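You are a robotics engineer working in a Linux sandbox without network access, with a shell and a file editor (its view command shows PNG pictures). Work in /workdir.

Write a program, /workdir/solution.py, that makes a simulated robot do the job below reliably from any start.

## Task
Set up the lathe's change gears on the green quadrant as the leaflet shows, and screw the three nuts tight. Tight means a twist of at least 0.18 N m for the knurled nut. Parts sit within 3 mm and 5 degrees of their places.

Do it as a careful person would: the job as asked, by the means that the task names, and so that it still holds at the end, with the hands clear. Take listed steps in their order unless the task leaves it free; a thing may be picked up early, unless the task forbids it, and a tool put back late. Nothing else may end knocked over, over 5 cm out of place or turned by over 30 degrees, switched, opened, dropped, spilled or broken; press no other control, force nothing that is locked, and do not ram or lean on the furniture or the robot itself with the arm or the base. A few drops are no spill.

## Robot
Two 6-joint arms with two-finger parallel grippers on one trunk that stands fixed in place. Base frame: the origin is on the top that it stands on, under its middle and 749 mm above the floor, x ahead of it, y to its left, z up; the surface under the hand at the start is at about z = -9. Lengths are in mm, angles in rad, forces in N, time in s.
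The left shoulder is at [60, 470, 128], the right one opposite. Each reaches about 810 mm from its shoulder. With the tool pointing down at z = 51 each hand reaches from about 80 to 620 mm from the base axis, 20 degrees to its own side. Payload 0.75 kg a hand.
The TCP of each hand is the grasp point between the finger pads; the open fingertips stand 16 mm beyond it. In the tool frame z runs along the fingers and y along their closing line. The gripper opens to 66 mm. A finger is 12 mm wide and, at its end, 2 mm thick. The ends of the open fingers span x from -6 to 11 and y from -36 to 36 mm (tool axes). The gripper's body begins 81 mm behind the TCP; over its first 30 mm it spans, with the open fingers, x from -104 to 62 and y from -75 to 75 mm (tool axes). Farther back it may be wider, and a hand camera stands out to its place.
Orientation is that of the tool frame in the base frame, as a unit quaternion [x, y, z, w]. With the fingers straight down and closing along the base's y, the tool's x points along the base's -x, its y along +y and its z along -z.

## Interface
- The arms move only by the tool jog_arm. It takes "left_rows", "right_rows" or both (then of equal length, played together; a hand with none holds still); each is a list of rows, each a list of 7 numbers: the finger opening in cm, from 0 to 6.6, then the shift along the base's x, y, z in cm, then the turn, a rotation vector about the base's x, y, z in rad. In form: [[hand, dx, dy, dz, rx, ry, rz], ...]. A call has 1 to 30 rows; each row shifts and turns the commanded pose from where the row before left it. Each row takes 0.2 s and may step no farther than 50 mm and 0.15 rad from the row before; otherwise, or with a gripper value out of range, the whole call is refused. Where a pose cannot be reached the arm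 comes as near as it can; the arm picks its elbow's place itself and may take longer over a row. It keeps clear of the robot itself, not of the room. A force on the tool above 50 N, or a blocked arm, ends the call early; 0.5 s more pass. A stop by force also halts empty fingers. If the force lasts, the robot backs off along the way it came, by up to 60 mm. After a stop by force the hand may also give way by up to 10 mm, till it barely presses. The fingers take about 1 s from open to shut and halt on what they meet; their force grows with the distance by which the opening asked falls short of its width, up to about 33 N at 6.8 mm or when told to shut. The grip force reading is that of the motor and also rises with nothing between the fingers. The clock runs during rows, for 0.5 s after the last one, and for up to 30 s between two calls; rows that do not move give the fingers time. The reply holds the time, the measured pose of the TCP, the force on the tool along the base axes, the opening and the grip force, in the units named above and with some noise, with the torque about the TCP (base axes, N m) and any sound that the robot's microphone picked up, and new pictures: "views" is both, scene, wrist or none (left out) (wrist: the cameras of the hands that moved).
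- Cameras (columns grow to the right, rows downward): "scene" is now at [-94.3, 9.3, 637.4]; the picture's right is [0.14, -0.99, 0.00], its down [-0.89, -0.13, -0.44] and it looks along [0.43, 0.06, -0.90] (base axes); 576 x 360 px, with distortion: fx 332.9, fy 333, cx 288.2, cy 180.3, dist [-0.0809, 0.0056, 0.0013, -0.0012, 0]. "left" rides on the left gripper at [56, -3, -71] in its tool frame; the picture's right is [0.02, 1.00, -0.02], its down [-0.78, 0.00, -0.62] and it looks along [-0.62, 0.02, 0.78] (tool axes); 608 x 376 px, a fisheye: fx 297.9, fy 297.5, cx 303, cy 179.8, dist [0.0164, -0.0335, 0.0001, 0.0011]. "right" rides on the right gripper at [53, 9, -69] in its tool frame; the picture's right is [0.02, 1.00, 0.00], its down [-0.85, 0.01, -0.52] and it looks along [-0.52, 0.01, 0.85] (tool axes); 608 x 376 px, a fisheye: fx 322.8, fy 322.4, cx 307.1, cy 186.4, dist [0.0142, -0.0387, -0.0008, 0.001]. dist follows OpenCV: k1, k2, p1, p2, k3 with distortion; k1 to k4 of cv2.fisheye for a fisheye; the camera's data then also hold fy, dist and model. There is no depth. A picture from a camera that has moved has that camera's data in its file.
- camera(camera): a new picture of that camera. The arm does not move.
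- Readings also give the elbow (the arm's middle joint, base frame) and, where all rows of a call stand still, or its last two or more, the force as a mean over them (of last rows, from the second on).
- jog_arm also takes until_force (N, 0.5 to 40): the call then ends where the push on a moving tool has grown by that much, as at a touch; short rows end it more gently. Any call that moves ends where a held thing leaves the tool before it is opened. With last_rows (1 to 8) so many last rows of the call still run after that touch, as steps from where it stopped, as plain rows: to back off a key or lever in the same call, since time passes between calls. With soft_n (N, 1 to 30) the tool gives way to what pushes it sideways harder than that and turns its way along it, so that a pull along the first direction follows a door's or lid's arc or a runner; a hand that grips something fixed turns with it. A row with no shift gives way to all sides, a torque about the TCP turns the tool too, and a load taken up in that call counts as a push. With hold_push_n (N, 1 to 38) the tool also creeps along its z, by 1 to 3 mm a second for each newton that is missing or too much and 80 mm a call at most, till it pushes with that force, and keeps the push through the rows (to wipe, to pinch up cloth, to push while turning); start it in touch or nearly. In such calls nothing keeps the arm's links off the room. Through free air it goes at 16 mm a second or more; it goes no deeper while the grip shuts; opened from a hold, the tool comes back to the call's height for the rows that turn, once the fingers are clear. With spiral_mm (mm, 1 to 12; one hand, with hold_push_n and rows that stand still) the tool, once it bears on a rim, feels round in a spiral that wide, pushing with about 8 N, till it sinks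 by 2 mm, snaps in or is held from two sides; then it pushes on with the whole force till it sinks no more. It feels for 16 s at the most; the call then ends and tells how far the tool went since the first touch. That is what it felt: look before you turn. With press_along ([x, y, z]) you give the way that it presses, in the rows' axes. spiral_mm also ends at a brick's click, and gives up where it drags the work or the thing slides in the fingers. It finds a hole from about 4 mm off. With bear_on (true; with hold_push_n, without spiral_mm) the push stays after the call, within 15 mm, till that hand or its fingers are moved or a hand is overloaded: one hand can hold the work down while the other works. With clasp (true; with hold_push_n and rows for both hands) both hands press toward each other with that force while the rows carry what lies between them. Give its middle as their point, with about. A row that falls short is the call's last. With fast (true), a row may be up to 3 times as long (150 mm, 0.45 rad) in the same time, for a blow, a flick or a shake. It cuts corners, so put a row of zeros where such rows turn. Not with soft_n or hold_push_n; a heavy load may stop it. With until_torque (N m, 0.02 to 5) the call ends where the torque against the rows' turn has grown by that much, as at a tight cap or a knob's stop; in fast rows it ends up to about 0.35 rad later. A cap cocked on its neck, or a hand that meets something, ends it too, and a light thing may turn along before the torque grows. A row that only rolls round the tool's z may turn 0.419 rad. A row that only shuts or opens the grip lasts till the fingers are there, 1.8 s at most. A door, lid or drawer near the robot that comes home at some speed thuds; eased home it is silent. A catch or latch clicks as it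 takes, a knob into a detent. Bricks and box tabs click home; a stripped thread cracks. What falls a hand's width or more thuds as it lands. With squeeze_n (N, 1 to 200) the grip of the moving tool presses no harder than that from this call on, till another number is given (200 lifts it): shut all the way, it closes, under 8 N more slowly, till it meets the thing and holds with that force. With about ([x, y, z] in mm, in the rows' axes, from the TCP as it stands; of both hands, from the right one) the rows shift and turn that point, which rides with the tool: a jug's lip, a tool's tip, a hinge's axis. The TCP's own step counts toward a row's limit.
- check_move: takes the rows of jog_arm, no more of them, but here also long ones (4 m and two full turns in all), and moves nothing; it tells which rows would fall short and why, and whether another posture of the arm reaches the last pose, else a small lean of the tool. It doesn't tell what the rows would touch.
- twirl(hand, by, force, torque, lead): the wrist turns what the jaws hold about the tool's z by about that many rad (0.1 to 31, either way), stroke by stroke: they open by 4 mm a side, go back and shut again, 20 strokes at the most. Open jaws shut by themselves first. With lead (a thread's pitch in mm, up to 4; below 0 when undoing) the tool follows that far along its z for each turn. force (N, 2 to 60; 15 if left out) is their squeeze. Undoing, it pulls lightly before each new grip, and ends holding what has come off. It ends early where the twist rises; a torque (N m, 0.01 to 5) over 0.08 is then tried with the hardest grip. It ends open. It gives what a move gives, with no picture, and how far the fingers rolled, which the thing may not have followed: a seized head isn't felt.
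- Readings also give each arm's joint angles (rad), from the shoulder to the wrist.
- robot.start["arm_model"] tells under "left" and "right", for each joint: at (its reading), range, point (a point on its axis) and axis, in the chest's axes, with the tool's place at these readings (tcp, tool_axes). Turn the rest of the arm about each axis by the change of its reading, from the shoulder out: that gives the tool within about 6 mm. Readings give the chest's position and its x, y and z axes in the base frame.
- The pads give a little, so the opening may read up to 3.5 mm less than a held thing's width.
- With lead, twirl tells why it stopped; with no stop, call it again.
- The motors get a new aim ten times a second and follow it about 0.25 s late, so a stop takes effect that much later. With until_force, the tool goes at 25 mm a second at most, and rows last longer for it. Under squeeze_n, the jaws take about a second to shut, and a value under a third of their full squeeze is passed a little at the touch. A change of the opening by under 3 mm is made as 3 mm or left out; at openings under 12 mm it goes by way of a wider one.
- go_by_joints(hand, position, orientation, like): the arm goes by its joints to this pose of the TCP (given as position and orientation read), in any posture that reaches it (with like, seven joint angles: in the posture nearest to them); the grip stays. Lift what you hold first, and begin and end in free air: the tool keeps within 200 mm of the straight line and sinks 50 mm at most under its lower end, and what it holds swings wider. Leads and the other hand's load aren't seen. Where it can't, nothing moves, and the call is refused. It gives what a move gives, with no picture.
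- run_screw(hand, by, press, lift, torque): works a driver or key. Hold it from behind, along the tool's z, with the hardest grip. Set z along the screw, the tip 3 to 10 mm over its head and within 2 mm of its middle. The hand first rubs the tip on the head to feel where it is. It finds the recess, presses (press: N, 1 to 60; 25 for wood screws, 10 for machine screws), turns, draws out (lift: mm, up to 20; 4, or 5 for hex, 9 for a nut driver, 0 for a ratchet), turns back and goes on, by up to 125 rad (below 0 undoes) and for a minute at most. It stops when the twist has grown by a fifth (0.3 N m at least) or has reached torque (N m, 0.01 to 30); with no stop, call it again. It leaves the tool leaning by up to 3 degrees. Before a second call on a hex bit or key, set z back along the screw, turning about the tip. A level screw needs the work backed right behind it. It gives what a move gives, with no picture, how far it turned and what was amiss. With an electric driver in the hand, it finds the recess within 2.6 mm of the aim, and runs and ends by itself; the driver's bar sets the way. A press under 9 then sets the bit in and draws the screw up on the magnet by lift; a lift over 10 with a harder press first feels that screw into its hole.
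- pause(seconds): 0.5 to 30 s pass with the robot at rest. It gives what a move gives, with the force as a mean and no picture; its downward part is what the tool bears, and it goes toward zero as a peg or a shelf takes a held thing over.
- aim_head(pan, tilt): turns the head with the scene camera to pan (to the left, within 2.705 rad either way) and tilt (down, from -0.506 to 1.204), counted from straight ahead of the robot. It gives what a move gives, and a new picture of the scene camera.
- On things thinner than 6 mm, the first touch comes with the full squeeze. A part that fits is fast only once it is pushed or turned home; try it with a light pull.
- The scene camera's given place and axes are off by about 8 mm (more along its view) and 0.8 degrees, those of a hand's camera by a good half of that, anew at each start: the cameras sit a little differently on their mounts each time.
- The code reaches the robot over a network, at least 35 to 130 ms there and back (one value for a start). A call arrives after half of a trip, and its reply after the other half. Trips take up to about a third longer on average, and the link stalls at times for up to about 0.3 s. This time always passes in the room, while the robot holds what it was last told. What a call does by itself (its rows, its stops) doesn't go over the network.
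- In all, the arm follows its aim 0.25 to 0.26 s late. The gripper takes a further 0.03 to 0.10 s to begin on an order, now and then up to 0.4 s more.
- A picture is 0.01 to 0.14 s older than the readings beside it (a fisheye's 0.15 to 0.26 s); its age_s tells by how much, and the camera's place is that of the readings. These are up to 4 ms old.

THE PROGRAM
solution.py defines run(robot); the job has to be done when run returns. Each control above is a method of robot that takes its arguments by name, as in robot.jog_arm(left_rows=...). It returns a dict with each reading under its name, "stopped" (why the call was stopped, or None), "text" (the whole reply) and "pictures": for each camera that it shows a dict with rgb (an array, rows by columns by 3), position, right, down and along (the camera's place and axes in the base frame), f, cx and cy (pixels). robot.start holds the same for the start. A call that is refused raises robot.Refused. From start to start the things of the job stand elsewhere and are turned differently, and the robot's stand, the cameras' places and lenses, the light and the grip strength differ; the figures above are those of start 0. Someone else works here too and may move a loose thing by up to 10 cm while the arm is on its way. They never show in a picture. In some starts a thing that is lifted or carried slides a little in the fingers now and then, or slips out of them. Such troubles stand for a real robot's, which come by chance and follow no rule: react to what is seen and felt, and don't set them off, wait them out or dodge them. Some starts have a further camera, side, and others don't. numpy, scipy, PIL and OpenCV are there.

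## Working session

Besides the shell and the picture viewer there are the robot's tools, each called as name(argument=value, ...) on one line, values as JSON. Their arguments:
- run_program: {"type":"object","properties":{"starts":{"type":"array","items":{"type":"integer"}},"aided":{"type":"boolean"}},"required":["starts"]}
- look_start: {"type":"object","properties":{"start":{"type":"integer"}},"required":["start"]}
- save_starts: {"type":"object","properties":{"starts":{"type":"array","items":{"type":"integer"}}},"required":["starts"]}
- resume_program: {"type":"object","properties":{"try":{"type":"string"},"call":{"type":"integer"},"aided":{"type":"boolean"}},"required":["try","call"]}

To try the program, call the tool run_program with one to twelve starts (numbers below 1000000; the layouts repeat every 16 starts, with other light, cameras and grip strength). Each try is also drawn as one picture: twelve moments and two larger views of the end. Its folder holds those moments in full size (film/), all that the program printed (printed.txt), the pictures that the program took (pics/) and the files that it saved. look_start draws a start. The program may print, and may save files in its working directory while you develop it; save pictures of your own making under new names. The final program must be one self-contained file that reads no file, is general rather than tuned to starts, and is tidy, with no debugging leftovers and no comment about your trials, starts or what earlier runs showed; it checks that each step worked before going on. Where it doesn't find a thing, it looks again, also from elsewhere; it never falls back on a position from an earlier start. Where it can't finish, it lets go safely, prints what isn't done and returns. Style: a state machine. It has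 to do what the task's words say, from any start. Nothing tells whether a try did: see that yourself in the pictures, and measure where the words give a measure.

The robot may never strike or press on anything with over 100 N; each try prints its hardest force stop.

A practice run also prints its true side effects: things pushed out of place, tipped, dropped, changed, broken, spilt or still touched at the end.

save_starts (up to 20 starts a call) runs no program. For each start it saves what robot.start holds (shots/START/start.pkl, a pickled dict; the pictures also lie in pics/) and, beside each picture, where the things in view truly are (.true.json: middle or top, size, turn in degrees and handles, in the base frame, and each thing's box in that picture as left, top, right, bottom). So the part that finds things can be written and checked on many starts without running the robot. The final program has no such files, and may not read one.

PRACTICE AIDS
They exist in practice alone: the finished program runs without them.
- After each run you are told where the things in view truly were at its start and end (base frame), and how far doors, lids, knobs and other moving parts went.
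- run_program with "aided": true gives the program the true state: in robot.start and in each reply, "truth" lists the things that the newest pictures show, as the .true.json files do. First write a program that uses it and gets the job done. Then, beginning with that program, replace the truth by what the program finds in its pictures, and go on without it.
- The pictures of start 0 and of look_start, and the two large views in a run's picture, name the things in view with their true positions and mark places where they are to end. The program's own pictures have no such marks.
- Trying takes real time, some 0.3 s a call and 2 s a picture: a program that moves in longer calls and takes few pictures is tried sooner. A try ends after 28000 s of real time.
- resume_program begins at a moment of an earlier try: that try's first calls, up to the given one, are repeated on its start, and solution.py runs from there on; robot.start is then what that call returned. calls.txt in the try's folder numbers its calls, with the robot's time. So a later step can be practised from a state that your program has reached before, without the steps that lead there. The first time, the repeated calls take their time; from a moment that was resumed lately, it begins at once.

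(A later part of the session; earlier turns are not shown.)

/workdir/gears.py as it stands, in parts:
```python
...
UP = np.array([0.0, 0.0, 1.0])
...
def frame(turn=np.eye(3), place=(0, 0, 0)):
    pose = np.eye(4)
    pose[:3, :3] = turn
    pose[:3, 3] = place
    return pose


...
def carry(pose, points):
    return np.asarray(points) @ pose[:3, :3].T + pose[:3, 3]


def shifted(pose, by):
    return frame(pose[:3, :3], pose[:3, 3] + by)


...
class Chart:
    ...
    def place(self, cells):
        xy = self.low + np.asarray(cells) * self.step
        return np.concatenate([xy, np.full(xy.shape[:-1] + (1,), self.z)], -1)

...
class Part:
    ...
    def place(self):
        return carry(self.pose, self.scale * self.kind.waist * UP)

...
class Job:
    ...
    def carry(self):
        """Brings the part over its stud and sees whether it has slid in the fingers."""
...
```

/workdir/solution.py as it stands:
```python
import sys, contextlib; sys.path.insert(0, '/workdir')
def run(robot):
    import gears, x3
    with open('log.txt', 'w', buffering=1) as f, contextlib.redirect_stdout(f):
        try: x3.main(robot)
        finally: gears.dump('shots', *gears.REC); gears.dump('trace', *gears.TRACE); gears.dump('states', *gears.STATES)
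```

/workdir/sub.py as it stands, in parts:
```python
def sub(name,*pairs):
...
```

```bash
cd /workdir; cat src/h_* src/i_* src/j_*
```

```text
# ---------------------------------------------------------------- the parts

class Kind(NamedTuple):
    """A sort of part. Its colour is given in hues, as the difference from the bench's wood. One that
    can fall over is also given as drums (radius, bottom, top), of which the last is the one to grip."""
    name: str
    radius: float
    height: float
    bore: float
    grip: float
    colour: tuple
    drums: tuple = ()
    teeth: int = 0

    @property
    def push_fit(self):
        return self.bore > 8

    @property
    def waist(self):
        return np.mean(self.drums[-1][1:]) if self.drums else self.height / 2


def gear(material, teeth, colour):
    return Kind(f"{material} gear", 0.75 * teeth + 1.4, 10, 8.9, 1.5 * teeth + 2.6, colour, teeth=teeth)


BUSH = Kind("bush", 11.8, 24, 5.25, 16, (0.33, 0.65, -0.7), ((11.8, 0, 4), (8, 4, 24)))
COLLAR = Kind("collar", 11.9, 10, 8.9, 24, (-0.32, -0.42, -0.5), ((11.9, 0, 10),))
NUT = Kind("nut", 12.3, 14, 5.4, 25, (-0.07, -0.11, -0.83), ((8, 0, 4), (12.3, 4, 14)))
BAR = Kind("tie bar", 56, 8, 6.25, 22, (-0.1, -0.15, 0))
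STEEL = gear("steel", 20, (-0.04, -0.07, -0.4))
BRASS = gear("brass", 24, (0.08, 0.48, -0.4))
FIBRE = gear("fibre", 32, (0.33, 0.24, -0.55))
IRON = gear("iron", 36, (-0.09, -0.17, -0.66))
NYLON = gear("nylon", 28, (-0.08, -0.15, 0.2))
KINDS = (BUSH, COLLAR, NUT, BAR, STEEL, BRASS, FIBRE, IRON, NYLON)
# The tilts at which small parts can come to rest after a fall.
FALLEN = {BUSH: (1.76, np.pi), COLLAR: (np.pi / 2,), NUT: (np.pi / 2, np.pi)}


class Part:
    """A loose part. Its frame lies in the middle of its underside, x along the bar or through a tooth.
    One that has fallen over is tilted about its y axis."""

    # How far the hand can lean, either way, with its fingertips at the bench.
    LEAN = 0.72

    def __init__(self, kind, scale, place, yaw=0.0, tilt=0.0):
        self.kind, self.scale, self.tilt = kind, scale, tilt
        self.height = kind.height * scale
        self.pose = self.resting(place, yaw, tilt)

    def resting(self, place, yaw, tilt):
        """The pose in which it touches a level surface, with its waist above place."""
        turn = rot(yaw * UP) @ rot([0, tilt, 0])
        lowest = min((z * np.cos(tilt) - radius * abs(np.sin(tilt)) for radius, *ends in self.kind.drums for z in ends),
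                     default=0)
        return frame(turn, place - self.scale * np.r_[self.kind.waist * turn[:2, 2], lowest])

    @property
    def place(self):
        return carry(self.pose, self.scale * self.kind.waist * UP)

    @property
    def yaw(self):
        return yaw_of(self.pose)

    def holds(self):
        """Costs and poses of the ways to take it: squarely to fit it, leaning to stand it up or shift it."""
        kind = self.kind
        if self.tilt:
            for yaw in turn_of(12 if self.tilt > 3 else 1) + self.yaw:
                for lean in np.linspace(0, self.LEAN, 5):
                    for turn in (facing(yaw, lean), facing(yaw + np.pi, -lean)):
                        yield 3 + 9 * (self.LEAN - lean), frame(turn, self.place - turn @ (2.5, 0, 11))
            return
        depth = (self.height - {BUSH: 8, NUT: 6}.get(kind, 2)) / 2
        for lean in (0, -0.2, 0.2, -0.4, 0.4, -0.6, 0.6):
            pad = (0 if kind is NUT and not lean else 2.5, 0, 16 - depth)
            for along in (0, -22, 22) if kind is BAR else (0,):
                point = carry(self.pose, (along, 0, self.height - depth + 3 * abs(lean)))
                for yaw in turn_of(2 if kind is BAR else 24) + self.yaw:
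                    turn = facing(yaw, lean)
                    yield 3 * bool(lean or along) + 4 * abs(lean) + abs(along) / 25, frame(turn, point - turn @ pad)

    def outline(self, eye, toothed=True):
        """The edges that show from a place, in the part's own frame."""
        kind, top = self.kind, self.kind.height * UP
        eye = carry(inverse(self.pose), eye)
        toward = bearing(eye)
        dark, bright, edges = [arc(top, kind.bore, pace=0.8)], [], []
        if self.tilt:
            dark, edges = [], [self.drum_edges(eye)]
        elif kind is BAR:
            ends = [arc(top + 45 * spokes(way), 11, way, np.pi, 2) for way in (0, np.pi)]
            edges = ends + [line(a[-1, 1], b[0, 0]) for a, b in (ends, ends[::-1])]
            dark += [dark[0] + Quadrant.SPACING * spokes(way) for way in (0, np.pi)]
        elif kind is BUSH:
            flanks = 8 * spokes([toward - 1.45, toward + 1.45])
            edges = [line(flank + 4 * UP, flank + 22 * UP) for flank in flanks]
            bright = [arc(top, 7.2), arc(2.8 * UP, kind.radius - 0.3, toward, 3.4)]
            dark.append(arc(0.3 * UP, kind.radius, toward, 2.4))
        elif not kind.teeth:
            edges, bright = [arc(top, kind.radius, toward + np.pi, 3.6)], [arc(top, kind.radius - 0.1, toward, 2.6)]
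            dark.append(arc((4.5 if kind is NUT else 0.3) * UP, kind.radius, toward, 2.4))
        elif toothed:
            tooth = top + [[kind.radius - depth, side, 0] for depth, side in
                           ((2.9, -1.25), (1.5, -1.0), (0.1, -0.4), (0.1, 0.4), (1.5, 1.0), (2.9, 1.25))]
            for angle in turn_of(kind.teeth):
                near = np.cos(angle - toward) > 0.2
                (bright if near else edges).append(strokes(tooth @ rot(angle * UP).T)[[0, 1, 3, 4]])
        pieces, sided = outline(dark, bright, edges)
        return pieces * self.scale, sided

    def drum_edges(self, eye):
        """The rims and flanks that the part does not hide itself."""
        kind = self.kind
        edges = [arc(z * UP, kind.bore, pace=1) for z in (0, kind.height)]
        for radius, *ends in kind.drums:
            edges += [arc(z * UP, radius) for z in ends]
            edges += [line(*(flank + z * UP for z in ends), 1.5)
                      for flank in radius * spokes(bearing(eye) + np.array([-1.5, 1.5]))]
        pieces = np.concatenate(edges)
        rays = pieces.mean(1)[:, None] + np.arange(1, 30)[:, None] * unit(eye)
        within = [(length(rays[..., :2]) < radius - 0.1) & (rays[..., 2] > low) & (rays[..., 2] < high)
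                  for radius, low, high in kind.drums]
        return pieces[~np.any(within, axis=(0, 2))]

    def find_teeth(self, shot):
        """Turns the frame onto a tooth; returns how plainly the rim has this gear's count of them."""
        angles = turn_of(240)
        ring = (self.kind.radius - 1.7) * spokes(angles) + self.kind.height * UP
        pixels = shot.project(carry(self.pose, self.scale * ring))
        seen = shot.uncovered(pixels) & (np.cos(angles - bearing(carry(inverse(self.pose), shot.eye))) > 0.1)
        if seen.sum() < 40:
            return 0.0
        rim = shot.read(shot.colours, pixels[None])[0, :, :3].mean(1)
        ripple = rim - gaussian_filter1d(rim, 4, mode="wrap")
        ripple /= np.sqrt(gaussian_filter1d(ripple ** 2, 8, mode="wrap") + 2)
        wave = (ripple * np.exp(1j * self.kind.teeth * angles))[seen].mean()
        self.pose = self.pose @ frame(rot(np.angle(wave) / self.kind.teeth * UP))
        return np.sqrt(2) * abs(wave)

    def fit(self, shot, any_light=False):
        """Shifts and turns the part onto its edges; returns the share of them that fits."""
        pieces, sided = self.outline(shot.eye)
        seen = shot.uncovered(shot.project(carry(self.pose, pieces.mean(1))))
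        if seen.mean() < 0.4:
            return 0.0

        def shape(values, eye):
            return carry(nudged(self.pose, values), pieces[seen]), sided[seen] & (not any_light)

        values, share = fit_outline([shot], shape, np.zeros(6), (2, 2, 0.4, 0.002, 0.002, 0.1 if self.tilt else 0.03),
                                    (2.5, 2, 1.5))
        self.pose = nudged(self.pose, values)
        return share

    def guesses(self, shot, reach, turns):
        """The poses nearby at which the part's outline best meets the picture's edges."""
        grid = Chart((-reach, -reach), (reach + 0.1, reach + 0.1), 0, 1.0).points
        start, pivot, shifts, ranked = self.pose, frame(place=self.place), grid.reshape(-1, 3), []
        for turn in turns:
            self.pose = pivot @ frame(rot(turn * UP)) @ inverse(pivot) @ start
            pieces, sided = (table[::2] for table in self.outline(shot.eye, toothed=False))
            score = search_outline(shot, carry(self.pose, pieces), sided, shifts).astype(np.float32)
            peaks = score == cv2.dilate(score.reshape(grid.shape[:2]), disc(3)).ravel()
            ranked += [(score[k], shifted(self.pose, shifts[k])) for k in np.flatnonzero(peaks)]
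        return [pose for _, pose in sorted(ranked, key=lambda entry: -entry[0])[:3 + len(turns) // 4]]

    def locate(self, shot, reach, turns=(0,)):
        """Looks for the part around its pose; returns how sure the find is, from 0 to 1."""
        finds = []
        for self.pose in self.guesses(shot, reach, turns):
            plain = self.find_teeth(shot) if self.kind.teeth else 1
            share = self.fit(shot)
            plain = self.find_teeth(shot) if self.kind.teeth else plain
            finds.append((min(share, plain), self.pose))
        sure, self.pose = max(finds, key=lambda find: find[0])
        return sure

    def follow(self, shot, reach):
        """The same for a part that has likely kept its pose, though it may now lie in the hand's shade."""
        kept = self.fit(shot, any_light=True), self.pose
        sure, self.pose = max([kept, (self.locate(shot, reach), self.pose)], key=lambda find: find[0])
        return sure


# ---------------------------------------------------------------- what lies on the bench

def box_distance(points, pose, half, top):
    """How far points lie outside an upright box."""
    local = np.abs(carry(inverse(pose), points)[..., :2]) - half
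    return outside(np.concatenate([local, points[..., 2:] - top], -1))


def drum_distance(points, centre, radius, top):
    return outside(np.stack([length(points[..., :2] - centre[:2]) - radius, points[..., 2] - top], -1))


def outside(gaps):
    return length(np.maximum(gaps, 0)) + np.minimum(gaps.max(-1), 0)


def robot_distance(points):
    """How far points lie from the robot's own mast, and from its arms' pedestals and foot plates."""
    points = np.where([False, True, False], np.abs(points), points)
    leaned = points + np.maximum(points[..., 2:] - 100, 0) * (0.3, 0, 0)
    drums = (((0, 0), 58, 48), ((0, 0), 46, 72), ((0, 0), 36, 108),
             ((60, 470), 70, 82), ((60, 470), 50, 170), ((-50, 470), 65, 60))
    return np.min([drum_distance(leaned, (0, 0), 24, 700), box_distance(points, frame(place=(15, 470, 0)), (153, 118), 14),
                   *(drum_distance(points, *drum) for drum in drums)], axis=0)


class Spot(NamedTuple):
    """Something that lies on the bench: a round patch, or one drawn out by span to both sides."""
    place: np.ndarray
    radius: float
    colour: np.ndarray
    span: float = 0.0
    yaw: float = 0.0

    def unlike(self, kind, scale):
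        """By how many standard deviations this differs from a part of that kind."""
        size = (self.radius + self.span) / scale - kind.radius - 1.2
        return length(np.r_[size / 1.3, (self.colour - kind.colour) / (0.08, 0.17, 0.25)])

    def identify(self, shot, scale):
        """The part, standing or fallen over, that a close picture shows here, or None."""
        trials = [(BAR, 0, np.linspace(-0.1, 0.1, 5))] if self.span else [(kind, 0, (0,)) for kind in KINDS if kind is not BAR]
        small = min(FALLEN, key=lambda kind: self.unlike(kind, scale))
        if self.unlike(small, scale) < 5:
            trials += [(small, tilt, turn_of(24 if tilt < 3 else 1)) for tilt in FALLEN[small]]
        finds = []
        for kind, tilt, turns in trials:
            part = Part(kind, scale, self.place, self.yaw, tilt)
            finds.append((part.locate(shot, 9, turns) - 0.05 * bool(tilt), part))
        sure, part = max(finds, key=lambda find: find[0])
        part.finds = " ".join("%s%.0f:%.2f" % (p.kind.name[:2], p.tilt, u) for u, p in finds if u > sure - 0.3)  #D
        part.sure = sure  #D
        return part if sure > 0.45 else None

    def distance(self, points):
        way = spokes(self.yaw)
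        along = np.clip((points - self.place) @ way, -self.span, self.span)
        tall = self.radius < 17 and not self.span
        return drum_distance(points - along[..., None] * way, self.place, self.radius,
                             self.place[2] + (26 if tall else 12))


class Overview:
    """One picture of the bench, seen from above and sorted into wood, large things and loose ones."""

    def __init__(self, shot, bench):
        self.shot, self.bench = shot, bench
        self.chart = Chart((-160, -640), (800, 640), bench + 6, 2)
        drawn, known = self.chart.draw(shot, np.dstack([shot.hues(1.2 if shot.arm else 0.6), shot.colours[..., 3]]))
        self.hues, self.known = drawn[..., :3], known & (drawn[..., 3] == 0)
        if shot.arm:
            self.known &= length(self.chart.points[..., :2] - shot.eye[:2]) < 1.1 * (shot.eye[2] - bench)
        self.odd, strange = self.against_wood()
        strange = strange.astype(np.float32)
        solid = (strange > np.clip(0.45 * cv2.dilate(cv2.blur(strange, (7, 7)), disc(5)), 3.8, 13)) & self.known
        self.solid = cv2.morphologyEx(solid.astype(np.uint8), cv2.MORPH_CLOSE, disc(1))
        _, gaps, sizes, _ = cv2.connectedComponentsWithStats(1 - self.solid, connectivity=4)
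        self.solid[sizes[gaps, cv2.CC_STAT_AREA] < 130] = 1

    def against_wood(self):
        """How each cell's colour differs from the wood's, and by how many standard deviations."""
        x, y = np.moveaxis(np.clip((self.chart.points[..., :2] - (240, 0)) / (300, 480), -1.1, 1.1), -1, 0)
        terms = np.dstack([x ** 0, x, y, x * x, x * y, y * y])
        zone = (np.abs(x) < 1) & (np.abs(y) < 1) & self.known
        middle = zone & (np.abs(x) < 0.7) & (np.abs(y) < 0.7)
        wood = middle & (np.abs(self.hues - np.median(self.hues[middle], axis=0)) < (0.06, 0.1, 0.3)).all(-1)
        for _ in range(5):
            odd = self.hues - terms @ np.linalg.lstsq(terms[wood], self.hues[wood], rcond=None)[0]
            scatter = np.cov(odd[wood].T) + np.diag([0.006, 0.008, 0.05]) ** 2
            strange = length(odd @ np.linalg.cholesky(np.linalg.inv(scatter)))
            wood = zone & (strange < 2.8)
        return odd, strange + 6 * np.maximum(odd[..., 2] - 0.1, 0)

    def large(self, quadrant):
        """The leaflet, boxes, and whatever lies beyond the bench's edges."""
        solid = self.solid * (quadrant.distance(self.chart.points) > 10) if quadrant else self.solid
        cores = cv2.morphologyEx(np.pad(solid, 50, "edge"), cv2.MORPH_OPEN, disc(21))[50:-50, 50:-50]
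        return cv2.dilate(cores, disc(9)) & cv2.morphologyEx(solid, cv2.MORPH_OPEN, disc(4))

    def top(self):
        """The bench's top, with all that stands on it."""
        wood = cv2.morphologyEx((1 - self.solid) * self.known, cv2.MORPH_OPEN, disc(12))
        _, patches, sizes, _ = cv2.connectedComponentsWithStats(wood)
        cells = np.argwhere(patches == 1 + sizes[1:, cv2.CC_STAT_AREA].argmax())[:, ::-1]
        return cv2.fillConvexPoly(0 * wood, cv2.convexHull(np.ascontiguousarray(cells, np.int32)), 1)

    def long_spot(self, loose, scale):
        """The patch that has the tie bar's shape, if there is one."""
        around, finds = Chart((-74, -74), (75, 75), 0, self.chart.step).points, []
        for yaw in np.arange(0, np.pi, 0.05):
            gap = Spot(np.zeros(3), 11 * scale, None, 45 * scale, yaw).distance(around)
            inner, ring = gap < 0, np.abs(gap - 7) < 3
            score = cv2.filter2D(loose, cv2.CV_32F, inner / inner.sum() - ring / ring.sum())
            finds.append((*cv2.minMaxLoc(score)[1::2], yaw))
        score, cell, yaw = max(finds)
        if score < 0.58:
            return None
        return Spot(np.r_[self.chart.place(cell)[:2], self.bench], 12 * scale, np.array(BAR.colour), 45 * scale, yaw)

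    def spots(self, quadrant):
        points = self.chart.points
        usable = (np.abs(points[..., :2] - (270, 0)) < (360, 600)).all(-1) & (self.top() > self.large(quadrant))
        loose = self.solid * (usable & (robot_distance(points) > 2) & (quadrant.distance(points) > 2))
        bar = self.long_spot(loose, quadrant.scale)
        found = [bar] if bar else []
        if bar:
            loose[bar.distance(points) < 5] = 0
        while True:
            depth = blurred(cv2.distanceTransform(loose, cv2.DIST_L2, cv2.DIST_MASK_PRECISE), 0.8)
            _, radius, _, cell = cv2.minMaxLoc(depth)
            if radius < 2.6:
                return found
            patch = cv2.circle(0 * loose, cell, int(1.3 * radius + 3.5), 1, -1) & loose > 0
            loose[patch] = 0
            found.append(Spot(np.r_[points[patch].mean(0)[:2], self.bench],
                              self.chart.step * np.sqrt(patch.sum() / np.pi), self.odd[patch].mean(0)))


# ---------------------------------------------------------------- keeping clear of things

def hand_balls(opening):
    """Balls that enclose the hand with some room to spare: x, y, z in tool axes, and radius."""
    finger = [(0, 1.5, 13, 5), (6, 1.5, 13, 5), (-2, 4, 2, 7), (8, 4, 2, 7), (4, 7, -14, 15),
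              (3, 10, -32, 22), (-14, 16, -56, 24), (14, 16, -56, 24)]
    body = [(0, 58, -92, 34), (0, 20, -92, 36), (56, 0, -82, 24), (-85, 12, -116, 38),
            (-45, 0, -120, 33), (0, 0, -140, 50), (0, 0, -195, 55)]
    half = np.vstack([np.add(finger, (0, opening / 2, 0, 0)), body])
    return np.vstack([half, half * (1, -1, 1, 1)])


class Option(NamedTuple):
    """A pose that a hand might take."""
    cost: float
    arm: Arm
    pose: np.ndarray


class Room:
    """Plans moves through free air from what an overview shows."""

    CRUISE = 135
    HUBS = ((260, 200), (190, 150), (320, 280))

    def __init__(self, overview, quadrant, spots=()):
        self.chart, self.bench = overview.chart, overview.bench
        self.quadrant, self.spots = quadrant, list(spots)
        ahead = self.chart.points[..., 0]
        self.gaps = []
        for mask in (overview.large(quadrant) * (ahead > 200), (1 - overview.top()) * (ahead > 450)):
            inside, around = (np.minimum(cv2.distanceTransform(side, cv2.DIST_L2, 5), 500) for side in (mask, 1 - mask))
            self.gaps.append((around - inside) * self.chart.step)

    def distance(self, points):
        """How far points lie from everything. Large things count as boxes and as leaning boards,
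        and the bench's far edges as walls."""
        cells = (points[..., :2] - self.chart.low) / self.chart.step
        gap, wall = (map_coordinates(gaps, [cells[..., 1], cells[..., 0]], order=1, mode="nearest") for gaps in self.gaps)
        height = points[..., 2] - self.bench
        return np.min([outside(np.stack([gap, height - 55], -1)), np.maximum(0.9 * gap + 0.43 * height, height - 300),
                       wall, robot_distance(points), *(thing.distance(points) for thing in (self.quadrant, *self.spots))],
                      axis=0)

    def clearance(self, poses, opening):
        balls = hand_balls(opening)
        points = np.array([carry(pose, balls[:, :3]) for pose in poses])
        return (self.distance(points) - balls[:, 3]).min(-1)

    def above(self, pose):
        return at_height(pose, max(pose[2, 3], self.bench + self.CRUISE))

    def priced(self, options, opening, margin=0):
        """Those options to which the hand can come straight down, dearer by how awkward they are."""
        options = list(options)
        clear = [self.clearance([shifted(option.pose, lift * UP) for option in options], opening) - margin
                 for lift in (0, 20, 50, 110) if options]
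        for option, *room in zip(options, *clear):
            arm, wrist = option.arm, carry(option.pose, -200 * UP)
            turn = wrapped(yaw_of(option.pose) - arm.outward(wrist) - 0.3 * arm.side)
            if min(room) > 0 and 170 < arm.stretch(wrist) < 580:
                cost = max(14 - min(room), 0) / 7 + 0.15 * abs(turn) + ((arm.stretch(wrist) - 400) / 170) ** 4
                yield option._replace(cost=option.cost + cost)

    def route(self, arm, goal):
        """The roomiest aims that lead over everything to above a pose, or None."""
        first, last, routes = arm.true_pose(arm.aim), self.above(goal), []
        hubs = [(x, y * arm.side, max(min(first[2, 3], last[2, 3]), self.bench + self.CRUISE)) for x, y in self.HUBS]
        for way in [[], *([frame(first[:3, :3], hub), frame(last[:3, :3], hub)] for hub in hubs)]:
            aims = [arm.solve(pose) for pose in (*way, last)]
            if any(aim is None for aim in aims):
                continue
            poses = arm.path(aims, 20, arm.true_pose)
            wrists = np.array([carry(pose, -200 * UP) for pose in poses])
            clear = np.minimum(self.clearance(poses, arm.opening), arm.stretch(wrists) - 190)
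            routes.append((clear.min() - min(clear[0], clear[-1], 25), aims))
            if routes[-1][0] > -2:
                break
        loss, aims = max(routes, key=lambda route: route[0], default=(-np.inf, None))
        return aims if loss > -12 else None

    def choose(self, options):
        """The first option that its arm can reach with some play, and the aims that lead above it."""
        for option in options[:150]:
            arm, pose = option.arm, option.pose
            aim = arm.solve(pose)
            aims = None if aim is None or aim[4] < Arm.LEAST_WRIST else self.route(arm, pose)
            if aims:
                play = [arm.solve(shifted(pose, by + lift * UP), aim) for lift in (35, 0) for by in 11 * spokes(turn_of(4))]
                if all(aim is not None for aim in play) and arm.allowed(aims + play):
                    return option, aims
        raise NoWay("no hand can get there")

    def rise(self, arm):
        """Lifts a hand straight up to where it travels, drawing it in if the arm is too short for that."""
        if arm.pose[2, 3] < self.bench + self.CRUISE - 15:
            goal = self.above(arm.pose)
            short = arm.solve(goal, arm.joints) is None
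            arm.reach(shifted(goal, -30 * short * spokes(arm.outward(goal[:3, 3]))))
```

```bash
cd /workdir; cat src/e_* src/f_* src/g_*; cat build.sh devtail.py sub.py x3.py
```

```text
# ---------------------------------------------------------------- calibration on the bench's grain

def bare_wood(shot):
    """Where a picture shows the bench top itself."""
    hues = shot.hues(1.0)
    if shot.arm:
        dark = (hues[..., 2] < np.percentile(hues[:140, :, 2], 70) - 0.9).astype(np.uint8)
        free = cv2.dilate(cv2.erode(dark, disc(2)), disc(7)) == 0
        sample = hues[:140][free[:140]]
    else:
        free = np.ones(hues.shape[:2], bool)
        sample = Chart((60, -330), (420, 330), 0, 5).draw(shot, hues)[0].reshape(-1, 3)
    wood = (np.abs(hues - np.median(sample, axis=0)) < (0.09, 0.17, 0.6)).all(-1) & free
    wood = cv2.morphologyEx(wood.astype(np.uint8), cv2.MORPH_CLOSE, disc(1))
    return cv2.erode(wood, disc(3 if shot.arm else 1)), free.astype(np.uint8)


def grain(shot, usable, chart):
    """The bench's markings seen from above, and where they are known."""
    grey = blurred(shot.log.mean(-1), 0.7 * chart.step if shot.arm else 0.4)
    drawn, known = chart.draw(shot, np.dstack([grey, usable.astype(np.float32)]))
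    steep = length(chart.points[..., :2] - shot.eye[:2]) < 1.4 * (shot.eye[2] - chart.z)
    known = (known & steep & (drawn[..., 1] > 0.9)).astype(np.float32)
    fine, broad = (blurred(drawn[..., 0] * known, s) / (blurred(known, s) + 1e-4) for s in (0.9, 4.0))
    return np.clip(fine - broad, -0.15, 0.15) * known, known


def find_marks(reference, marks, view, half, reach):
    """Where the marks of a reference chart lie in another one: their numbers and cells."""
    image, known = view
    whole = cv2.blur(known, (2 * half + 1,) * 2) > 0.9
    numbers, cells, wide = [], [], half + reach
    image = np.pad(image, wide)
    for number, (x, y) in enumerate(marks):
        if not whole[y, x]:
            continue
        patch = reference[y - half:y + half + 1, x - half:x + half + 1]
        score = cv2.matchTemplate(image[y:y + 2 * wide + 1, x:x + 2 * wide + 1], patch, cv2.TM_CCOEFF_NORMED)
        _, best, _, (i, j) = cv2.minMaxLoc(score)
        if best > (0.5 if reach > half else 0.7) and 0 < min(i, j) and max(i, j) < 2 * reach:
            numbers.append(number)
            cells.append((x + i - reach + peak_offset(score[j, i - 1:i + 2]),
                          y + j - reach + peak_offset(score[j - 1:j + 2, i])))
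    return np.array(numbers, int), np.reshape(cells, (-1, 2))


class Calibration:
    """Finds the arms' errors, the scene camera's pose and the bench's height: those with which
    all pictures put the bench's markings in the same places."""

    SCENE_SPREAD = np.r_[8, 8, 10, 0.014, 0.014, 0.014]
    SHOT_SPREAD = np.r_[0.25, 0.25, 0.25, 0.001, 0.001, 0.001]
    PASSES = ((2.5, 20), (2.0, 6), (1.0, 6), (1.0, 3))

    def __init__(self, arms, scene, shots, bench):
        self.arms, self.shots, self.bench = arms, [scene] + shots, bench
        self.first_bench = bench
        self.spread = np.concatenate([[10], *(arm.SPREAD for arm in arms), self.SCENE_SPREAD,
                                      np.tile(self.SHOT_SPREAD, len(shots))])
        self.values = np.zeros(len(self.spread))
        self.shared = len(self.spread) - 6 * len(self.shots)

    def apply(self, values):
        values = values * self.spread
        self.bench = self.first_bench + values[0]
        for arm, errors in zip(self.arms, np.split(values[1:self.shared], len(self.arms))):
            arm.errors = errors
        for shot, own in zip(self.shots, values[self.shared:].reshape(-1, 6)):
            shot.pose = nudged(shot.arm.camera_pose(shot) if shot.arm else shot.told, own)
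        return np.array([shifted(shot.pose, -self.bench * UP) for shot in self.shots])

    def influence(self):
        """How each unknown moves each camera against the bench."""
        base, columns = self.apply(self.values), []
        for k in range(self.shared):
            moved = self.apply(self.values + 0.01 * np.eye(len(self.values))[k])
            columns.append(np.concatenate([difference(a, b) for a, b in zip(moved, base)]) / 0.01)
        return np.hstack([np.array(columns).T, np.diag(self.spread[self.shared:])])

    def sightings(self, masks, step, reach):
        chart, half = Chart((-20, -480), (540, 480), self.bench, step), 10
        rough = step > 1
        views = [grain(shot, mask[rough], chart) for shot, mask in zip(self.shots, masks)]
        sources = views[:1] if rough else views[1:]
        count = sum(known for _, known in sources)
        reference = sum(image for image, _ in sources) / np.maximum(count, 1)
        covered = (count > (0 if rough else 1)).astype(np.uint8)
        covered = cv2.erode(covered, np.ones((2 * half + 1,) * 2), borderValue=0)
        corners = cv2.goodFeaturesToTrack(reference, 500, 0.001, 7 if rough else 10, mask=covered, blockSize=7)
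        if corners is None:
            raise Setback("the bench shows no markings")
        marks = corners[:, 0].astype(int)
        shots, numbers, rays = [], [], []
        for k, (shot, view) in enumerate(zip(self.shots, views)):
            found, cells = find_marks(reference, marks, view, half, reach)
            shots.append(np.full(len(found), k))
            numbers.append(found)
            rays.append((chart.place(cells) - shot.eye) @ shot.pose[:3, :3])
        return np.concatenate(shots), np.concatenate(numbers), np.vstack(rays)

    def adjust(self, shots, marks, rays, tolerances):
        """Robust least squares; each mark lies at the weighted mean of its sightings."""
        count, rows = len(self.shots), np.arange(len(shots))
        trust = np.where(shots == 0, 5.0 if tolerances[-1] > 1 else 0.2, 1.0)
        weight = trust
        for tolerance in tolerances:
            influence, poses = self.influence(), self.apply(self.values)[shots]
            way = np.einsum("nij,nj->ni", poses[:, :3, :3], rays)
            way *= -poses[:, 2, 3:] / way[:, 2:]
            slide = np.eye(3)[:2] - (way[:, :2] / way[:, 2:])[:, :, None] * UP
            swing = slide @ np.cross(np.eye(3), way[:, None, :]).transpose(0, 2, 1)
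            slope = np.zeros((len(rows), count, 2, 6))
            slope[rows, shots] = np.concatenate([slide, swing], -1)
            table = np.concatenate([slope.transpose(0, 2, 1, 3).reshape(len(rows), 2, -1),
                                    (poses[:, :2, 3] + way[:, :2])[:, :, None]], -1)
            sums = np.zeros((marks.max() + 1,) + table.shape[1:])
            np.add.at(sums, marks, table * weight[:, None, None])
            table -= sums[marks] / np.bincount(marks, weight)[marks, None, None]
            miss = length(table[:, :, -1])
            weight = trust / (1 + (miss / tolerance) ** 2 * np.minimum(trust, 1)) ** 2
            table = (table * np.sqrt(weight)[:, None, None] / tolerance).reshape(2 * len(rows), -1)
            normal = influence.T @ (table[:, :-1].T @ table)
            self.values -= np.linalg.solve(normal[:, :-1] @ influence + np.eye(len(self.values)),
                                           normal[:, -1] + self.values)
        self.apply(self.values)
        shared = np.bincount(marks)[marks] > 2
        return np.bincount(shots[shared & (miss < 0.6)], minlength=count)

    def solve(self):
        """Fits everything; returns how many markings agree in each hand picture."""
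        masks = [bare_wood(shot) for shot in self.shots]
        for step, reach in self.PASSES:
            tolerances = np.geomspace(0.6 * step * reach, 1.2 * step if step > 1 else 0.5, 4 + reach // 2)
            agreed = self.adjust(*self.sightings(masks, step, reach), tolerances)
        return agreed[1:]


# ---------------------------------------------------------------- fitting outlines to pictures

def strokes(points):
    """The short straight pieces of a line through these points."""
    return np.stack([points[:-1], points[1:]], 1)


def arc(centre, radius, middle=0.0, span=2 * np.pi, pace=1.5):
    count = max(int(radius * span / pace), 3)
    return strokes(np.asarray(centre) + radius * spokes(middle + np.linspace(-span, span, count + 1) / 2))


def line(start, end, pace=2.0):
    return strokes(np.linspace(start, end, max(int(length(np.subtract(end, start)) / pace), 1) + 1))


def outline(dark=(), bright=(), edges=()):
    """Joins strokes that run anticlockwise round dark patches, round bright ones and round any.
    Also tells which of the resulting strokes have to be darker on their left."""
    sided = [*dark, *(pieces[:, ::-1] for pieces in bright)]
    pieces = np.concatenate([*sided, *edges])
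    return pieces, np.arange(len(pieces)) < sum(map(len, sided))


def across(shot, pieces):
    """Middles, directions and outward normals of strokes in a picture."""
    pixels = shot.project(pieces)
    along = pixels[..., 1, :] - pixels[..., 0, :]
    return pixels.mean(-2), along, unit(along[..., ::-1] * [-1, 1])


def contrast(inner, outer, sided):
    """How clear an edge between two colours is."""
    step = (outer - inner)[..., :3]
    strength = np.where(sided, np.maximum(step.sum(-1), 0) / 1.7, length(step))
    return strength * (inner[..., 3] + outer[..., 3] < 0.5)


def search_outline(shot, pieces, sided, shifts):
    """The share of an outline that lies on edges of the picture, for each of these shifts."""
    middles, _, normals = across(shot, pieces + shifts[:, None, None])
    inner, outer = (shot.read(shot.colours, middles + side * normals) for side in (-1.5, 1.5))
    level = (inner + outer)[..., :3].mean(-1) + 40
    return (np.tanh(contrast(inner, outer, sided) / (0.25 * level)) * shot.shows(middles)).mean(-1)


def nearest_edges(shot, pieces, sided, reach):
    """For each stroke the picture's edge near it: its pixel, its normal and how clear it is."""
    middles, along, normals = across(shot, pieces)
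    offsets = np.arange(-reach - 1.5, reach + 1.6, 0.5)
    pixels = middles[:, None] + offsets[:, None] * normals[:, None]
    profiles = sum(shot.read(shot.colours, pixels + t * along[:, None]) for t in (-0.33, 0, 0.33)) / 3
    strength = contrast(profiles[:, :-4], profiles[:, 4:], sided[:, None])
    middle = strength[:, 1:-1]
    peaks = middle * ((middle >= strength[:, :-2]) & (middle > strength[:, 2:]))
    peaks *= (strength[:, :-2] > 0) & (strength[:, 2:] > 0)
    best, rows = (np.sqrt(peaks) / (1 + (offsets[3:-3] / reach) ** 2)).argmax(1), np.arange(len(pieces))
    offset = offsets[3 + best] + 0.5 * peak_offset([strength[rows, best + k] for k in range(3)])
    clear = np.clip((peaks[rows, best] - 6) / 20, 0, 1) * shot.shows(middles, 4)
    return middles + offset[:, None] * normals, normals, clear


def fit_outline(shots, shape, guess, spread, reaches=(4, 2, 1.5)):
    """The values near guess with which shape(values, eye) lies best on the pictures' edges,
    and the share of the outline that then does."""
    guess, spread = np.array(guess, float), np.array(spread, float)
    steps, identity = np.zeros(len(guess)), np.eye(len(guess))
    for reach in reaches:
        misses, slopes, weights = [], [], []
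        for shot in shots:
            pieces, sided = shape(guess + steps * spread, shot.eye)
            found, normals, clear = nearest_edges(shot, pieces, sided, reach)
            moved = [shape(guess + (steps + 1e-3 * row) * spread, shot.eye)[0] for row in identity]
            apart = ((shot.project(np.array([pieces, *moved])).mean(2) - found) * normals).sum(-1)
            misses.append(apart[0])
            slopes.append((apart[1:] - apart[0]).T / 1e-3)
            weights.append(clear)
        miss, slope, clear = (np.concatenate(table) for table in (misses, slopes, weights))
        for tolerance in np.geomspace(reach, 0.4 * reach, 4):
            weighted = slope.T * (clear / (1 + (miss / tolerance) ** 2) ** 2 / tolerance ** 2)
            step = -np.linalg.solve(weighted @ slope + identity, weighted @ miss + steps)
            steps, miss = steps + step, miss + slope @ step
    return guess + steps * spread, float(np.mean(np.sqrt(clear) * (np.abs(miss) < 0.7)))


# ---------------------------------------------------------------- the quadrant

class Quadrant:
    """The green plate. Its frame lies at the foot of the middle stud, x pointing away from the red dot.
    All its lengths, and those of the parts, are nominal ones that are multiplied by its scale."""

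    PLATE, STUD, SPACING = 30.0, 41.5, 42.0

    def __init__(self, shots, near, bench):
        middle, yaw = self.rough(shots, near, bench)
        fits = [fit_outline(shots, self.shape, [*middle[:2], bench + self.PLATE * scale, yaw, scale],
                            [4, 4, 2, 0.05, 0.04], (6, 4, 3, 2, 1.5, 1.5)) for scale in (0.93, 1.0, 1.07)]
        values, share = max(fits, key=lambda fit: fit[1])
        if share < 0.5:
            raise Setback("the quadrant was not found")
        self.pose, self.yaw, self.scale = flat_frame(*values[:4]), values[3], values[4]

    @classmethod
    def spot(cls, scene, bench):
        """The middle of the greenest patch that the scene camera sees."""
        chart = Chart((100, -320), (430, 320), bench + cls.PLATE, 2)
        hues = chart.draw(scene, scene.hues(0.5))[0]
        hues -= np.median(hues, axis=(0, 1))
        green = (hues[..., 0] < -0.25) & (hues[..., 1] > -0.3) & (hues[..., 2] < -0.2)
        return chart.places[blurred(green.astype(np.float32), 16).argmax()]

    def rough(self, shots, near, bench):
        chart = Chart(near[:2] - 125, near[:2] + 125, bench + self.PLATE, 1.0)
        layers = []
        for shot in shots:
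            drawn, known = chart.draw(shot, np.dstack([shot.hues(0.7), shot.colours[..., 3]]))
            layers.append(np.ma.masked_array(drawn[..., :2], np.dstack([~known | (drawn[..., 3] > 0)] * 2)))
        hues = np.ma.median(np.ma.stack(layers), axis=0).filled(0)
        green = (np.abs(hues - np.median(hues[110:140, 110:140], axis=(0, 1))) < (0.12, 0.1)).all(-1)
        green = cv2.morphologyEx(green.astype(np.uint8), cv2.MORPH_OPEN, disc(2))
        contours = cv2.findContours(green, cv2.RETR_EXTERNAL, cv2.CHAIN_APPROX_NONE)[0]
        if not contours:
            raise Setback("the quadrant was not found")
        plate = cv2.fillConvexPoly(0 * green, cv2.convexHull(max(contours, key=cv2.contourArea)), 1) > 0
        middle = chart.points[plate].mean(0, dtype=float)
        away = unit(middle - chart.points[plate][blurred(hues[..., 0], 3)[plate].argmax()])
        return middle + 6 * away, bearing(away)

    def shape(self, values, eye):
        pose, scale = flat_frame(*values[:4]), values[4]
        eye = carry(inverse(pose), eye) / scale
        narrow, wide = arc([56.6, 0, 0], 20.7, 0, 2.908, 3), arc([-48.3, 0, 0], 32.9, np.pi, 3.375, 3)
        edges = [narrow, wide, line(narrow[-1, 1], wide[0, 0], 4), line(wide[-1, 1], narrow[0, 0], 4),
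                 arc([-71, 0, 0], 5.55)]
        for stud in (-1, 0, 1):
            foot = np.array([stud * self.SPACING, 0, 0])
            toward = bearing(eye - foot)
            edges += [arc(foot + self.STUD * UP, 3.8, pace=1), arc(foot, 4.9, toward, 3)]
            for side in (-1.5, 1.5):
                flank = foot + 4.9 * spokes(toward + side)
                edges.append(line(flank, flank + (self.STUD - 3) * UP, 3))
        pieces, sided = outline(edges=edges)
        return carry(pose, pieces * scale), sided

    def distance(self, points):
        """How far points lie from the quadrant and from all that may come onto its studs."""
        top, scale = self.pose[2, 3], self.scale
        return np.min([box_distance(points, self.pose, np.multiply(half, scale), top + height * scale)
                       for half, height in (((86, 43), -16), ((82, 33), 0), ((68, 28), 54))], axis=0)

    def point(self, stud, height=0.0):
        """A point on a stud's axis."""
        return carry(self.pose, self.scale * np.array([stud * self.SPACING, 0, height]))


#!/bin/sh
# gears.py = dev build (with #D lines); final.py = clean build; "./build.sh dev" or "./build.sh final" also sets solution.py
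cd /workdir; cat src/*.py devtail.py > gears.py; cat src/*.py | grep -v '#D$' > final.py
case "$1" in
dev) cat > solution.py <<END
import sys, contextlib; sys.path.insert(0, '/workdir')
# $(md5sum < gears.py)
def run(robot):
    import gears
    with open('log.txt', 'w', buffering=1) as f, contextlib.redirect_stdout(f): gears.develop(robot, $2)
END
;;
final) cp final.py solution.py;;
esac


import pickle, os, time, sys
np.set_printoptions(precision=1, suppress=True, linewidth=200)
S6 = np.array([1, 1, 1, 1e3, 1e3, 1e3]); REC = []; TRACE = []; STATES = []; CALLS = [0]; TAG = ['']
Arm.__getstate__ = lambda a: {k: v for k, v in a.__dict__.items() if k not in ('robot', 'reply')}
Job.__getstate__ = Arm.__getstate__
Shot.__getstate__ = lambda a: {k: v for k, v in a.__dict__.items() if k not in ('log', 'colours', 'fingers')}
Shot.__setstate__ = lambda a, d: a.__dict__.update(d, log=np.log(d['rgb'].astype(np.float32) + 10))
Chart.__getstate__ = lambda a: {k: v for k, v in a.__dict__.items() if k != 'points'}
class Counted:
    def __init__(s, r): s.r, s.start, s.Refused = r, r.start, r.Refused
    def __getattr__(s, n):
        def f(**k):
            CALLS[0] += 1
            r = getattr(s.r, n)(**k)
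            if r.get('heard'): print('  HEARD', CALLS[0], r['heard'])
            return r
        return f
def trace(a): TRACE.append((CALLS[0], TAG[0], a.hand, a.reply['clock'], a.pose, a.force, a.reply[a.hand + '_ft_torque'], a.width, a.aim, a.joints))
def say(job, state):
    import zlib
    TAG[0] = state.value; STATES.append((CALLS[0], state, zlib.compress(pickle.dumps(job), 1)))
    print(f'{CALLS[0]} {state.value}' + (f' == {job.step}' if state is State.SURVEY else ''), end='\n' if state in (State.SURVEY, State.RECOVER, State.FINISH) else ' ')
def keep(tag, shot, part, *text):
    REC.append((f'{CALLS[0]} {tag}', shot, pickle.loads(pickle.dumps(part)))); print(' ', tag, *text)
def dump(name, *things): pickle.dump(things, open(name + '.pkl', 'wb'))
def develop(robot, resume=None):
    robot = Counted(robot)
    try:
        if resume:
            CALLS[0], state, job = [s for s in pickle.load(open(f'/workdir/runs/{resume[0]}/states.pkl', 'rb')) if s[0] == resume[1]][-1]
            import zlib
            job = pickle.loads(zlib.decompress(job)); job.robot = robot
            for a in job.arms: a.robot = robot; a.note(robot.start)
            Job.prepare = lambda self: state
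            if len(resume) > 2: resume[2](job)
        else: job = Job(robot)
        job.run()
    finally:
        dump('shots', *REC); dump('trace', *TRACE); dump('states', *STATES); print('cpu %.0f' % time.process_time())
def resumed(robot, run, call):
    import zlib
    robot = Counted(robot); CALLS[0] = call
    job = pickle.loads(zlib.decompress([s for s in pickle.load(open(f'/workdir/runs/{run}/states.pkl', 'rb')) if s[0] <= call][-1][2])); job.robot = robot
    for a in job.arms: a.robot = robot; a.note(robot.start)
    return job
Kind.__new__ = lambda cls, name, *rest: {k.name: k for k in KINDS}[name]
Part.tilt = 0.0
Room.__setstate__ = lambda a, d: a.__dict__.update(d, gaps=d.get('gaps') or [d['gap'], d['gap'] * 0 + 999])
Job.regrips, Job.on_stud, Job.felt_home, Job.released_at = 0, False, False, 0.0
def sub(name,*pairs):
    import glob
    p,=glob.glob(f'/workdir/src/{name}*') or [f'/workdir/{name}']; t=open(p).read()
    for a,b in zip(pairs[::2],pairs[1::2]):
        if isinstance(a,tuple):
            i=t.index(a[0]); j=t.index(a[1],i) if a[1] else len(t); t=t[:i]+b+t[j:]
        else:
            assert t.count(a)==1,(t.count(a),a); t=t.replace(a,b)
    open(p,'w').write(t)
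from gears import *
import x2
def main(robot):
    Part.__getstate__=lambda s:{k:v for k,v in s.__dict__.items() if not callable(v)}
    j=resumed(robot,'031_start8',290)
    try: j.steps=[Step(NUT,0,0)]; j.survey(); j.search(); print(j.part.tilt); j.part.tilt and x2.tip(j,2.65,.36)
    except Setback as e: print(e); j.recover()
    Job.prepare=lambda s:State.SURVEY
    ident=Spot.identify
    for kind,at in ((NUT,(190,100)),(BUSH,(358,234)),(COLLAR,(405,-300))):
        j.steps=[Step(kind,0,0)]; j.begin_step(); last=[np.array(at)]
        Job.promise=lambda s,sp: length(sp.place[:2]-last[0])+200*(sp.unlike(kind,s.scale)>4)
        try:
            for k in range(4):
                j.survey(); say(j,State.SEARCH); j.search()
                if not j.part.tilt: break
                j.approach(); j.grasp(); j.set_down(); last[0]=j.arm.pose[:2,3]
        except Setback as e: print(e); j.recover()
    j.park()
```

```bash
cd /workdir; export OMP_NUM_THREADS=1 OPENBLAS_NUM_THREADS=1; python3 - <<'E'
from sub import sub
sub('h_', """        self.kind, self.scale, self.tilt = kind, scale, tilt
""","""        self.kind, self.scale, self.tilt, self.ground = kind, scale, tilt, place[2]
""",
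"""                        yield 3 + 9 * (self.LEAN - lean), frame(turn, self.place - turn @ (2.5, 0, 11))
""","""                        pose = frame(turn, self.place - turn @ (3, 0, 8.5))
                        lowest = carry(pose, [(-4, 0, 16), (10, 0, 16)])[:, 2].min()
                        yield 3 + 9 * (self.LEAN - lean), shifted(pose, max(self.ground + 1.5 - lowest, 0) * UP)
""")
E
./build.sh dev; python3 -c "import final, gears"; cat solution.py; cat data.py tr.py pr.py
```

```text
import sys, contextlib; sys.path.insert(0, '/workdir')
# 4eec50d41a80902eaf4695fa30c8f41b  -
def run(robot):
    import gears
    with open('log.txt', 'w', buffering=1) as f, contextlib.redirect_stdout(f): gears.develop(robot, )
from gears import *
import pickle,time,os
from mont import mont
np.set_printoptions(precision=2,suppress=True,linewidth=220)
STARTS=[0,2,4,5,6,7,8,10]
def load(s,cached=True):
    L=pickle.load(open(f'/workdir/runs/005_start{s}/log.pkl','rb'))
    arms={h:ArmModel(L[0],h) for h in('left','right')}; shots=[]
    c=f'/workdir/cal{s}.pkl'; cached=cached and os.path.exists(c)
    if cached:
        D=pickle.load(open(c,'rb'))
        for h in arms: arms[h].errors=D[h]
    for r in L:
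        h=r.get('hand')
        if h and h in r['pictures']:
            a=arms[h]; a.joints=np.array(r[h+'_joint angles'])[a.MOVING]; a.width=r[h+'_gripper_width']
            sh=Shot(r['pictures'][h],a); sh.tag=r['tag']; sh.thing=r.get('thing'); sh.hand=h; shots.append(sh)
    heads=[r for r in L if r.get('tag')=='head']; scene=Shot(heads[1]['pictures']['scene']); scene.truth=heads[1]['truth']; scene.far=Shot(heads[0]['pictures']['scene'])
    if cached:
        scene.pose=D['scene']; scene.bench=D['bench']
        if 'quadrant' in D:
            v=D['quadrant']; q=scene.quadrant=Quadrant.__new__(Quadrant); q.pose,q.yaw,q.scale=flat_frame(*v[:4]),v[3],v[4]
        for sh,P in zip([x for x in shots if x.tag=='cal'],D['poses']): sh.pose=P
    return arms,scene,shots
def show(ims,out='view/a.png',cols=2,scale=1.0,labels=None):
    mont([np.ascontiguousarray(np.clip(i,0,255).astype(np.uint8)[...,::-1]) if i.ndim==3 else np.dstack([np.clip(i,0,255).astype(np.uint8)]*3) for i in ims],out,cols,scale,False,labels)
NAMES={'gear bush':BUSH,'spacer collar':COLLAR,'knurled nut':NUT,'iron change gear':IRON,'steel change gear':STEEL,'brass change gear':BRASS,'fibre change gear':FIBRE,'tie bar':BAR}
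def overlay(sh,part,size=160,k=2.5):
    u=sh.project(carry(part.pose,[0,0,part.height/2])); u=np.clip(u,0,[607,375]); im=cv2.resize(cv2.getRectSubPix(sh.rgb,(size,size),tuple(map(float,u))),None,fx=k,fy=k,interpolation=cv2.INTER_CUBIC)
    P=(sh.project(carry(part.pose,part.outline(sh.eye)[0].mean(1)))-u)*k+(size*k-1)/2
    for p in P: cv2.circle(im,tuple(np.int32(p*16)),10,(0,255,0),-1,cv2.LINE_AA,4)
    return im
def runshots(run):
    return pickle.load(open(f'/workdir/runs/{run}/shots.pkl','rb'))
def startshot(s):
    import json
    D=pickle.load(open(f'/workdir/shots/{s}/start.pkl','rb')); sh=Shot(D['pictures']['scene']); f=f'/workdir/shots/{s}/pics/000_scene.true.json'
    j=json.load(open(f)) if os.path.exists(f) else []; sh.truth=j if isinstance(j,list) else j['things']; sh.bench=-5.; return sh
def jobat(run,call):
    import zlib,glob
    run,=glob.glob(f'/workdir/runs/{run}')
    return pickle.loads(zlib.decompress([s for s in pickle.load(open(run+'/states.pkl','rb')) if s[0]<=call][-1][2]))
def picture(f):
    import json
    j=json.load(open(f[:-4]+'.json')); j['rgb']=cv2.imread(f)[...,::-1]; return j
import sys,pickle,glob
from gears import *
run,=glob.glob(f'/workdir/runs/{sys.argv[1]}'); a,b=map(int,sys.argv[2:4])
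for n,tag,h,t,P,F,T,w,aim,q in pickle.load(open(run+'/trace.pkl','rb')):
    if a<=n<=b: print(n,tag[:5],h[0],P[:3,3],P[:2,2]*1e3,F,T,w,'%.2f %.0f'%(q[5],1e3*(aim[5]-q[5])))
import sys,glob,itertools
from data import *
for run in sys.argv[1:]:
    run,=glob.glob('runs/'+run); print(run)
    T=pickle.load(open(run+'/trace.pkl','rb'))
    for tag,g in itertools.groupby(T,lambda t:t[1]):
        if tag!='press': continue
        g=list(g); j=jobat(run[5:],g[0][0]); top=j.target[2]+j.part.height+16; out=[]
        for a,b in zip(g,g[1:]):
            if b[5][2]>8 and a[4][2,3]-b[4][2,3]>0.8: out.append('%.0f:%.0f'%(b[4][2,3]-top,b[5][2]))
        print(' ',j.step.kind.name[:5],' '.join(out),'| end %.1f'%(g[-3][4][2,3]-top))
```

run_program(starts=[1,3,4,5,7,8,12,13])

```text
start 1: the simulator could not run this start; take another

start 3: the simulator could not run this start; take another

start 4: the program did not end by itself; ended at 1508 s after 638 calls; force stops 0; side effects: none; picture: runs/034_start4/film.png
truly, at the start (base frame, mm): steel change gear middle [51.0, -264.0, 4.0], turned 158.0 degrees; iron change gear middle [76.0, 255.0, 4.0], turned 16.0 degrees; brass change gear middle [292.0, -16.0, 4.0], turned 148.0 degrees; fibre change gear middle [321.0, -157.0, 4.0], turned -149.0 degrees; gear bush middle [237.0, 165.0, 11.0], turned -133.0 degrees; gear bush middle [180.0, 264.0, 11.0], turned -85.0 degrees; gear bush middle [315.0, 95.0, 11.0], turned -68.0 degrees; spacer collar middle [232.0, -288.0, 4.0], turned -130.0 degrees; spacer collar middle [80.0, -95.0, 4.0], turned 160.0 degrees; tie bar middle [77.0, 68.0, 3.0], turned -89.0 degrees; knurled nut middle [316.0, 24.0, 6.0], turned 24.0 degrees; knurled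 nut middle [176.0, -174.0, 6.0], turned -128.0 degrees; knurled nut middle [163.0, 325.0, 6.0], turned 81.0 degrees; leaflet middle [529.0, -113.0, 134.0], turned -89.0 degrees; nylon change gear middle [347.0, 274.0, 4.0], turned -138.0 degrees
truly, at the end (base frame, mm): steel change gear middle [51.0, -264.0, 4.0], turned 158.0 degrees; iron change gear middle [76.0, 255.0, 4.0], turned 16.0 degrees; brass change gear middle [292.0, -16.0, 4.0], turned 148.0 degrees; fibre change gear middle [321.0, -157.0, 4.0], turned -149.0 degrees; gear bush middle [203.0, -4.0, 41.0], turned -177.0 degrees; gear bush middle [206.0, -87.0, 41.0], turned -83.0 degrees; gear bush middle [204.0, -46.0, 41.0], turned -111.0 degrees; spacer collar middle [232.0, -288.0, 4.0], turned -130.0 degrees; spacer collar middle [80.0, -95.0, 4.0], turned 160.0 degrees; tie bar middle [77.0, 68.0, 3.0], turned -89.0 degrees; knurled nut middle [316.0, 24.0, 6.0], turned 24.0 degrees; knurled nut middle [176.0, -174.0, 6.0], turned -128.0 degrees; knurled nut middle [163.0, 325.0, 6.0], turned 81.0 degrees; nylon change gear middle [347.0, 274.0, 4.0], turned -138.0 degrees; tool box middle [534.0, 502.0, 22.0], turned -152.0 degrees; small carton middle [581.0, -639.0, 24.0], turned -102.0 degrees
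  return _methods._mean(a, axis=axis, dtype=dtype,
  ret = um.true_divide(
  avg = a.mean(axis, **keepdims_kw)
/workdir/gears.py:1046: RuntimeWarning: Degrees of freedom <= 0 for slice
  scatter = np.cov(odd[wood].T) + np.diag([0.006, 0.008, 0.05]) ** 2
  c *= np.true_divide(1, fact)
  c *= np.true_divide(1, fact)

start 5: the program did not end by itself; ended at 1143 s after 720 calls; force stops 0; side effects: cg gear is still touched; picture: runs/034_start5/film.png
truly, at the start (base frame, mm): steel change gear middle [73.0, 93.0, 4.0], turned 178.0 degrees; iron change gear middle [407.0, 4.0, 4.0], turned -19.0 degrees; brass change gear middle [326.0, -7.0, 4.0], turned 77.0 degrees; fibre change gear middle [334.0, -200.0, 4.0], turned 176.0 degrees; gear bush middle [114.0, 216.0, 11.0], turned -130.0 degrees; gear bush middle [231.0, 200.0, 11.0], turned 27.0 degrees; gear bush middle [262.0, 350.0, 11.0], turned -23.0 degrees; spacer collar middle [301.0, 208.0, 4.0], turned -38.0 degrees; spacer collar middle [379.0, 265.0, 4.0], turned 61.0 degrees; tie bar middle [171.0, 63.0, 3.0], turned 133.0 degrees; knurled nut middle [232.0, -76.0, 6.0], turned 89.0 degrees; knurled nut middle [176.0, -171.0, 6.0], turned -166.0 degrees; knurled nut middle [100.0, -93.0, 6.0], turned -75.0 degrees; nylon change gear middle [459.0, 313.0, 5.0], turned -89.0 degrees; leaflet middle [608.0, 90.0, 133.0], turned -89.0 degrees
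truly, at the end (base frame, mm): steel change gear middle [299.0, 140.0, 72.0], turned 77.0 degrees; iron change gear middle [298.0, 101.0, 36.0], turned -112.0 degrees; brass change gear middle [326.0, -7.0, 4.0], turned 77.0 degrees; fibre change gear middle [334.0, -200.0, 4.0], turned 176.0 degrees; gear bush middle [298.0, 101.0, 39.0], turned -172.0 degrees; gear bush middle [299.0, 140.0, 39.0], turned -20.0 degrees; gear bush middle [296.0, 62.0, 39.0], turned 12.0 degrees; spacer collar middle [301.0, 208.0, 4.0], turned -38.0 degrees; spacer collar middle [379.0, 265.0, 4.0], turned 61.0 degrees; tie bar middle [171.0, 63.0, 3.0], turned 133.0 degrees; knurled nut middle [232.0, -76.0, 6.0], turned 89.0 degrees; knurled nut middle [176.0, -171.0, 6.0], turned -166.0 degrees; knurled nut middle [100.0, -93.0, 6.0], turned -75.0 degrees; nylon change gear middle [459.0, 313.0, 5.0], turned -89.0 degrees; leaflet middle [608.0, 90.0, 133.0], turned -89.0 degrees; small carton middle [645.0, -499.0, 17.0], turned -93.0 degrees

start 7: the simulator could not run this start; take another

start 8: the simulator could not run this start; take another

start 12: the simulator could not run this start; take another

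start 13: the simulator could not run this start; take another
```

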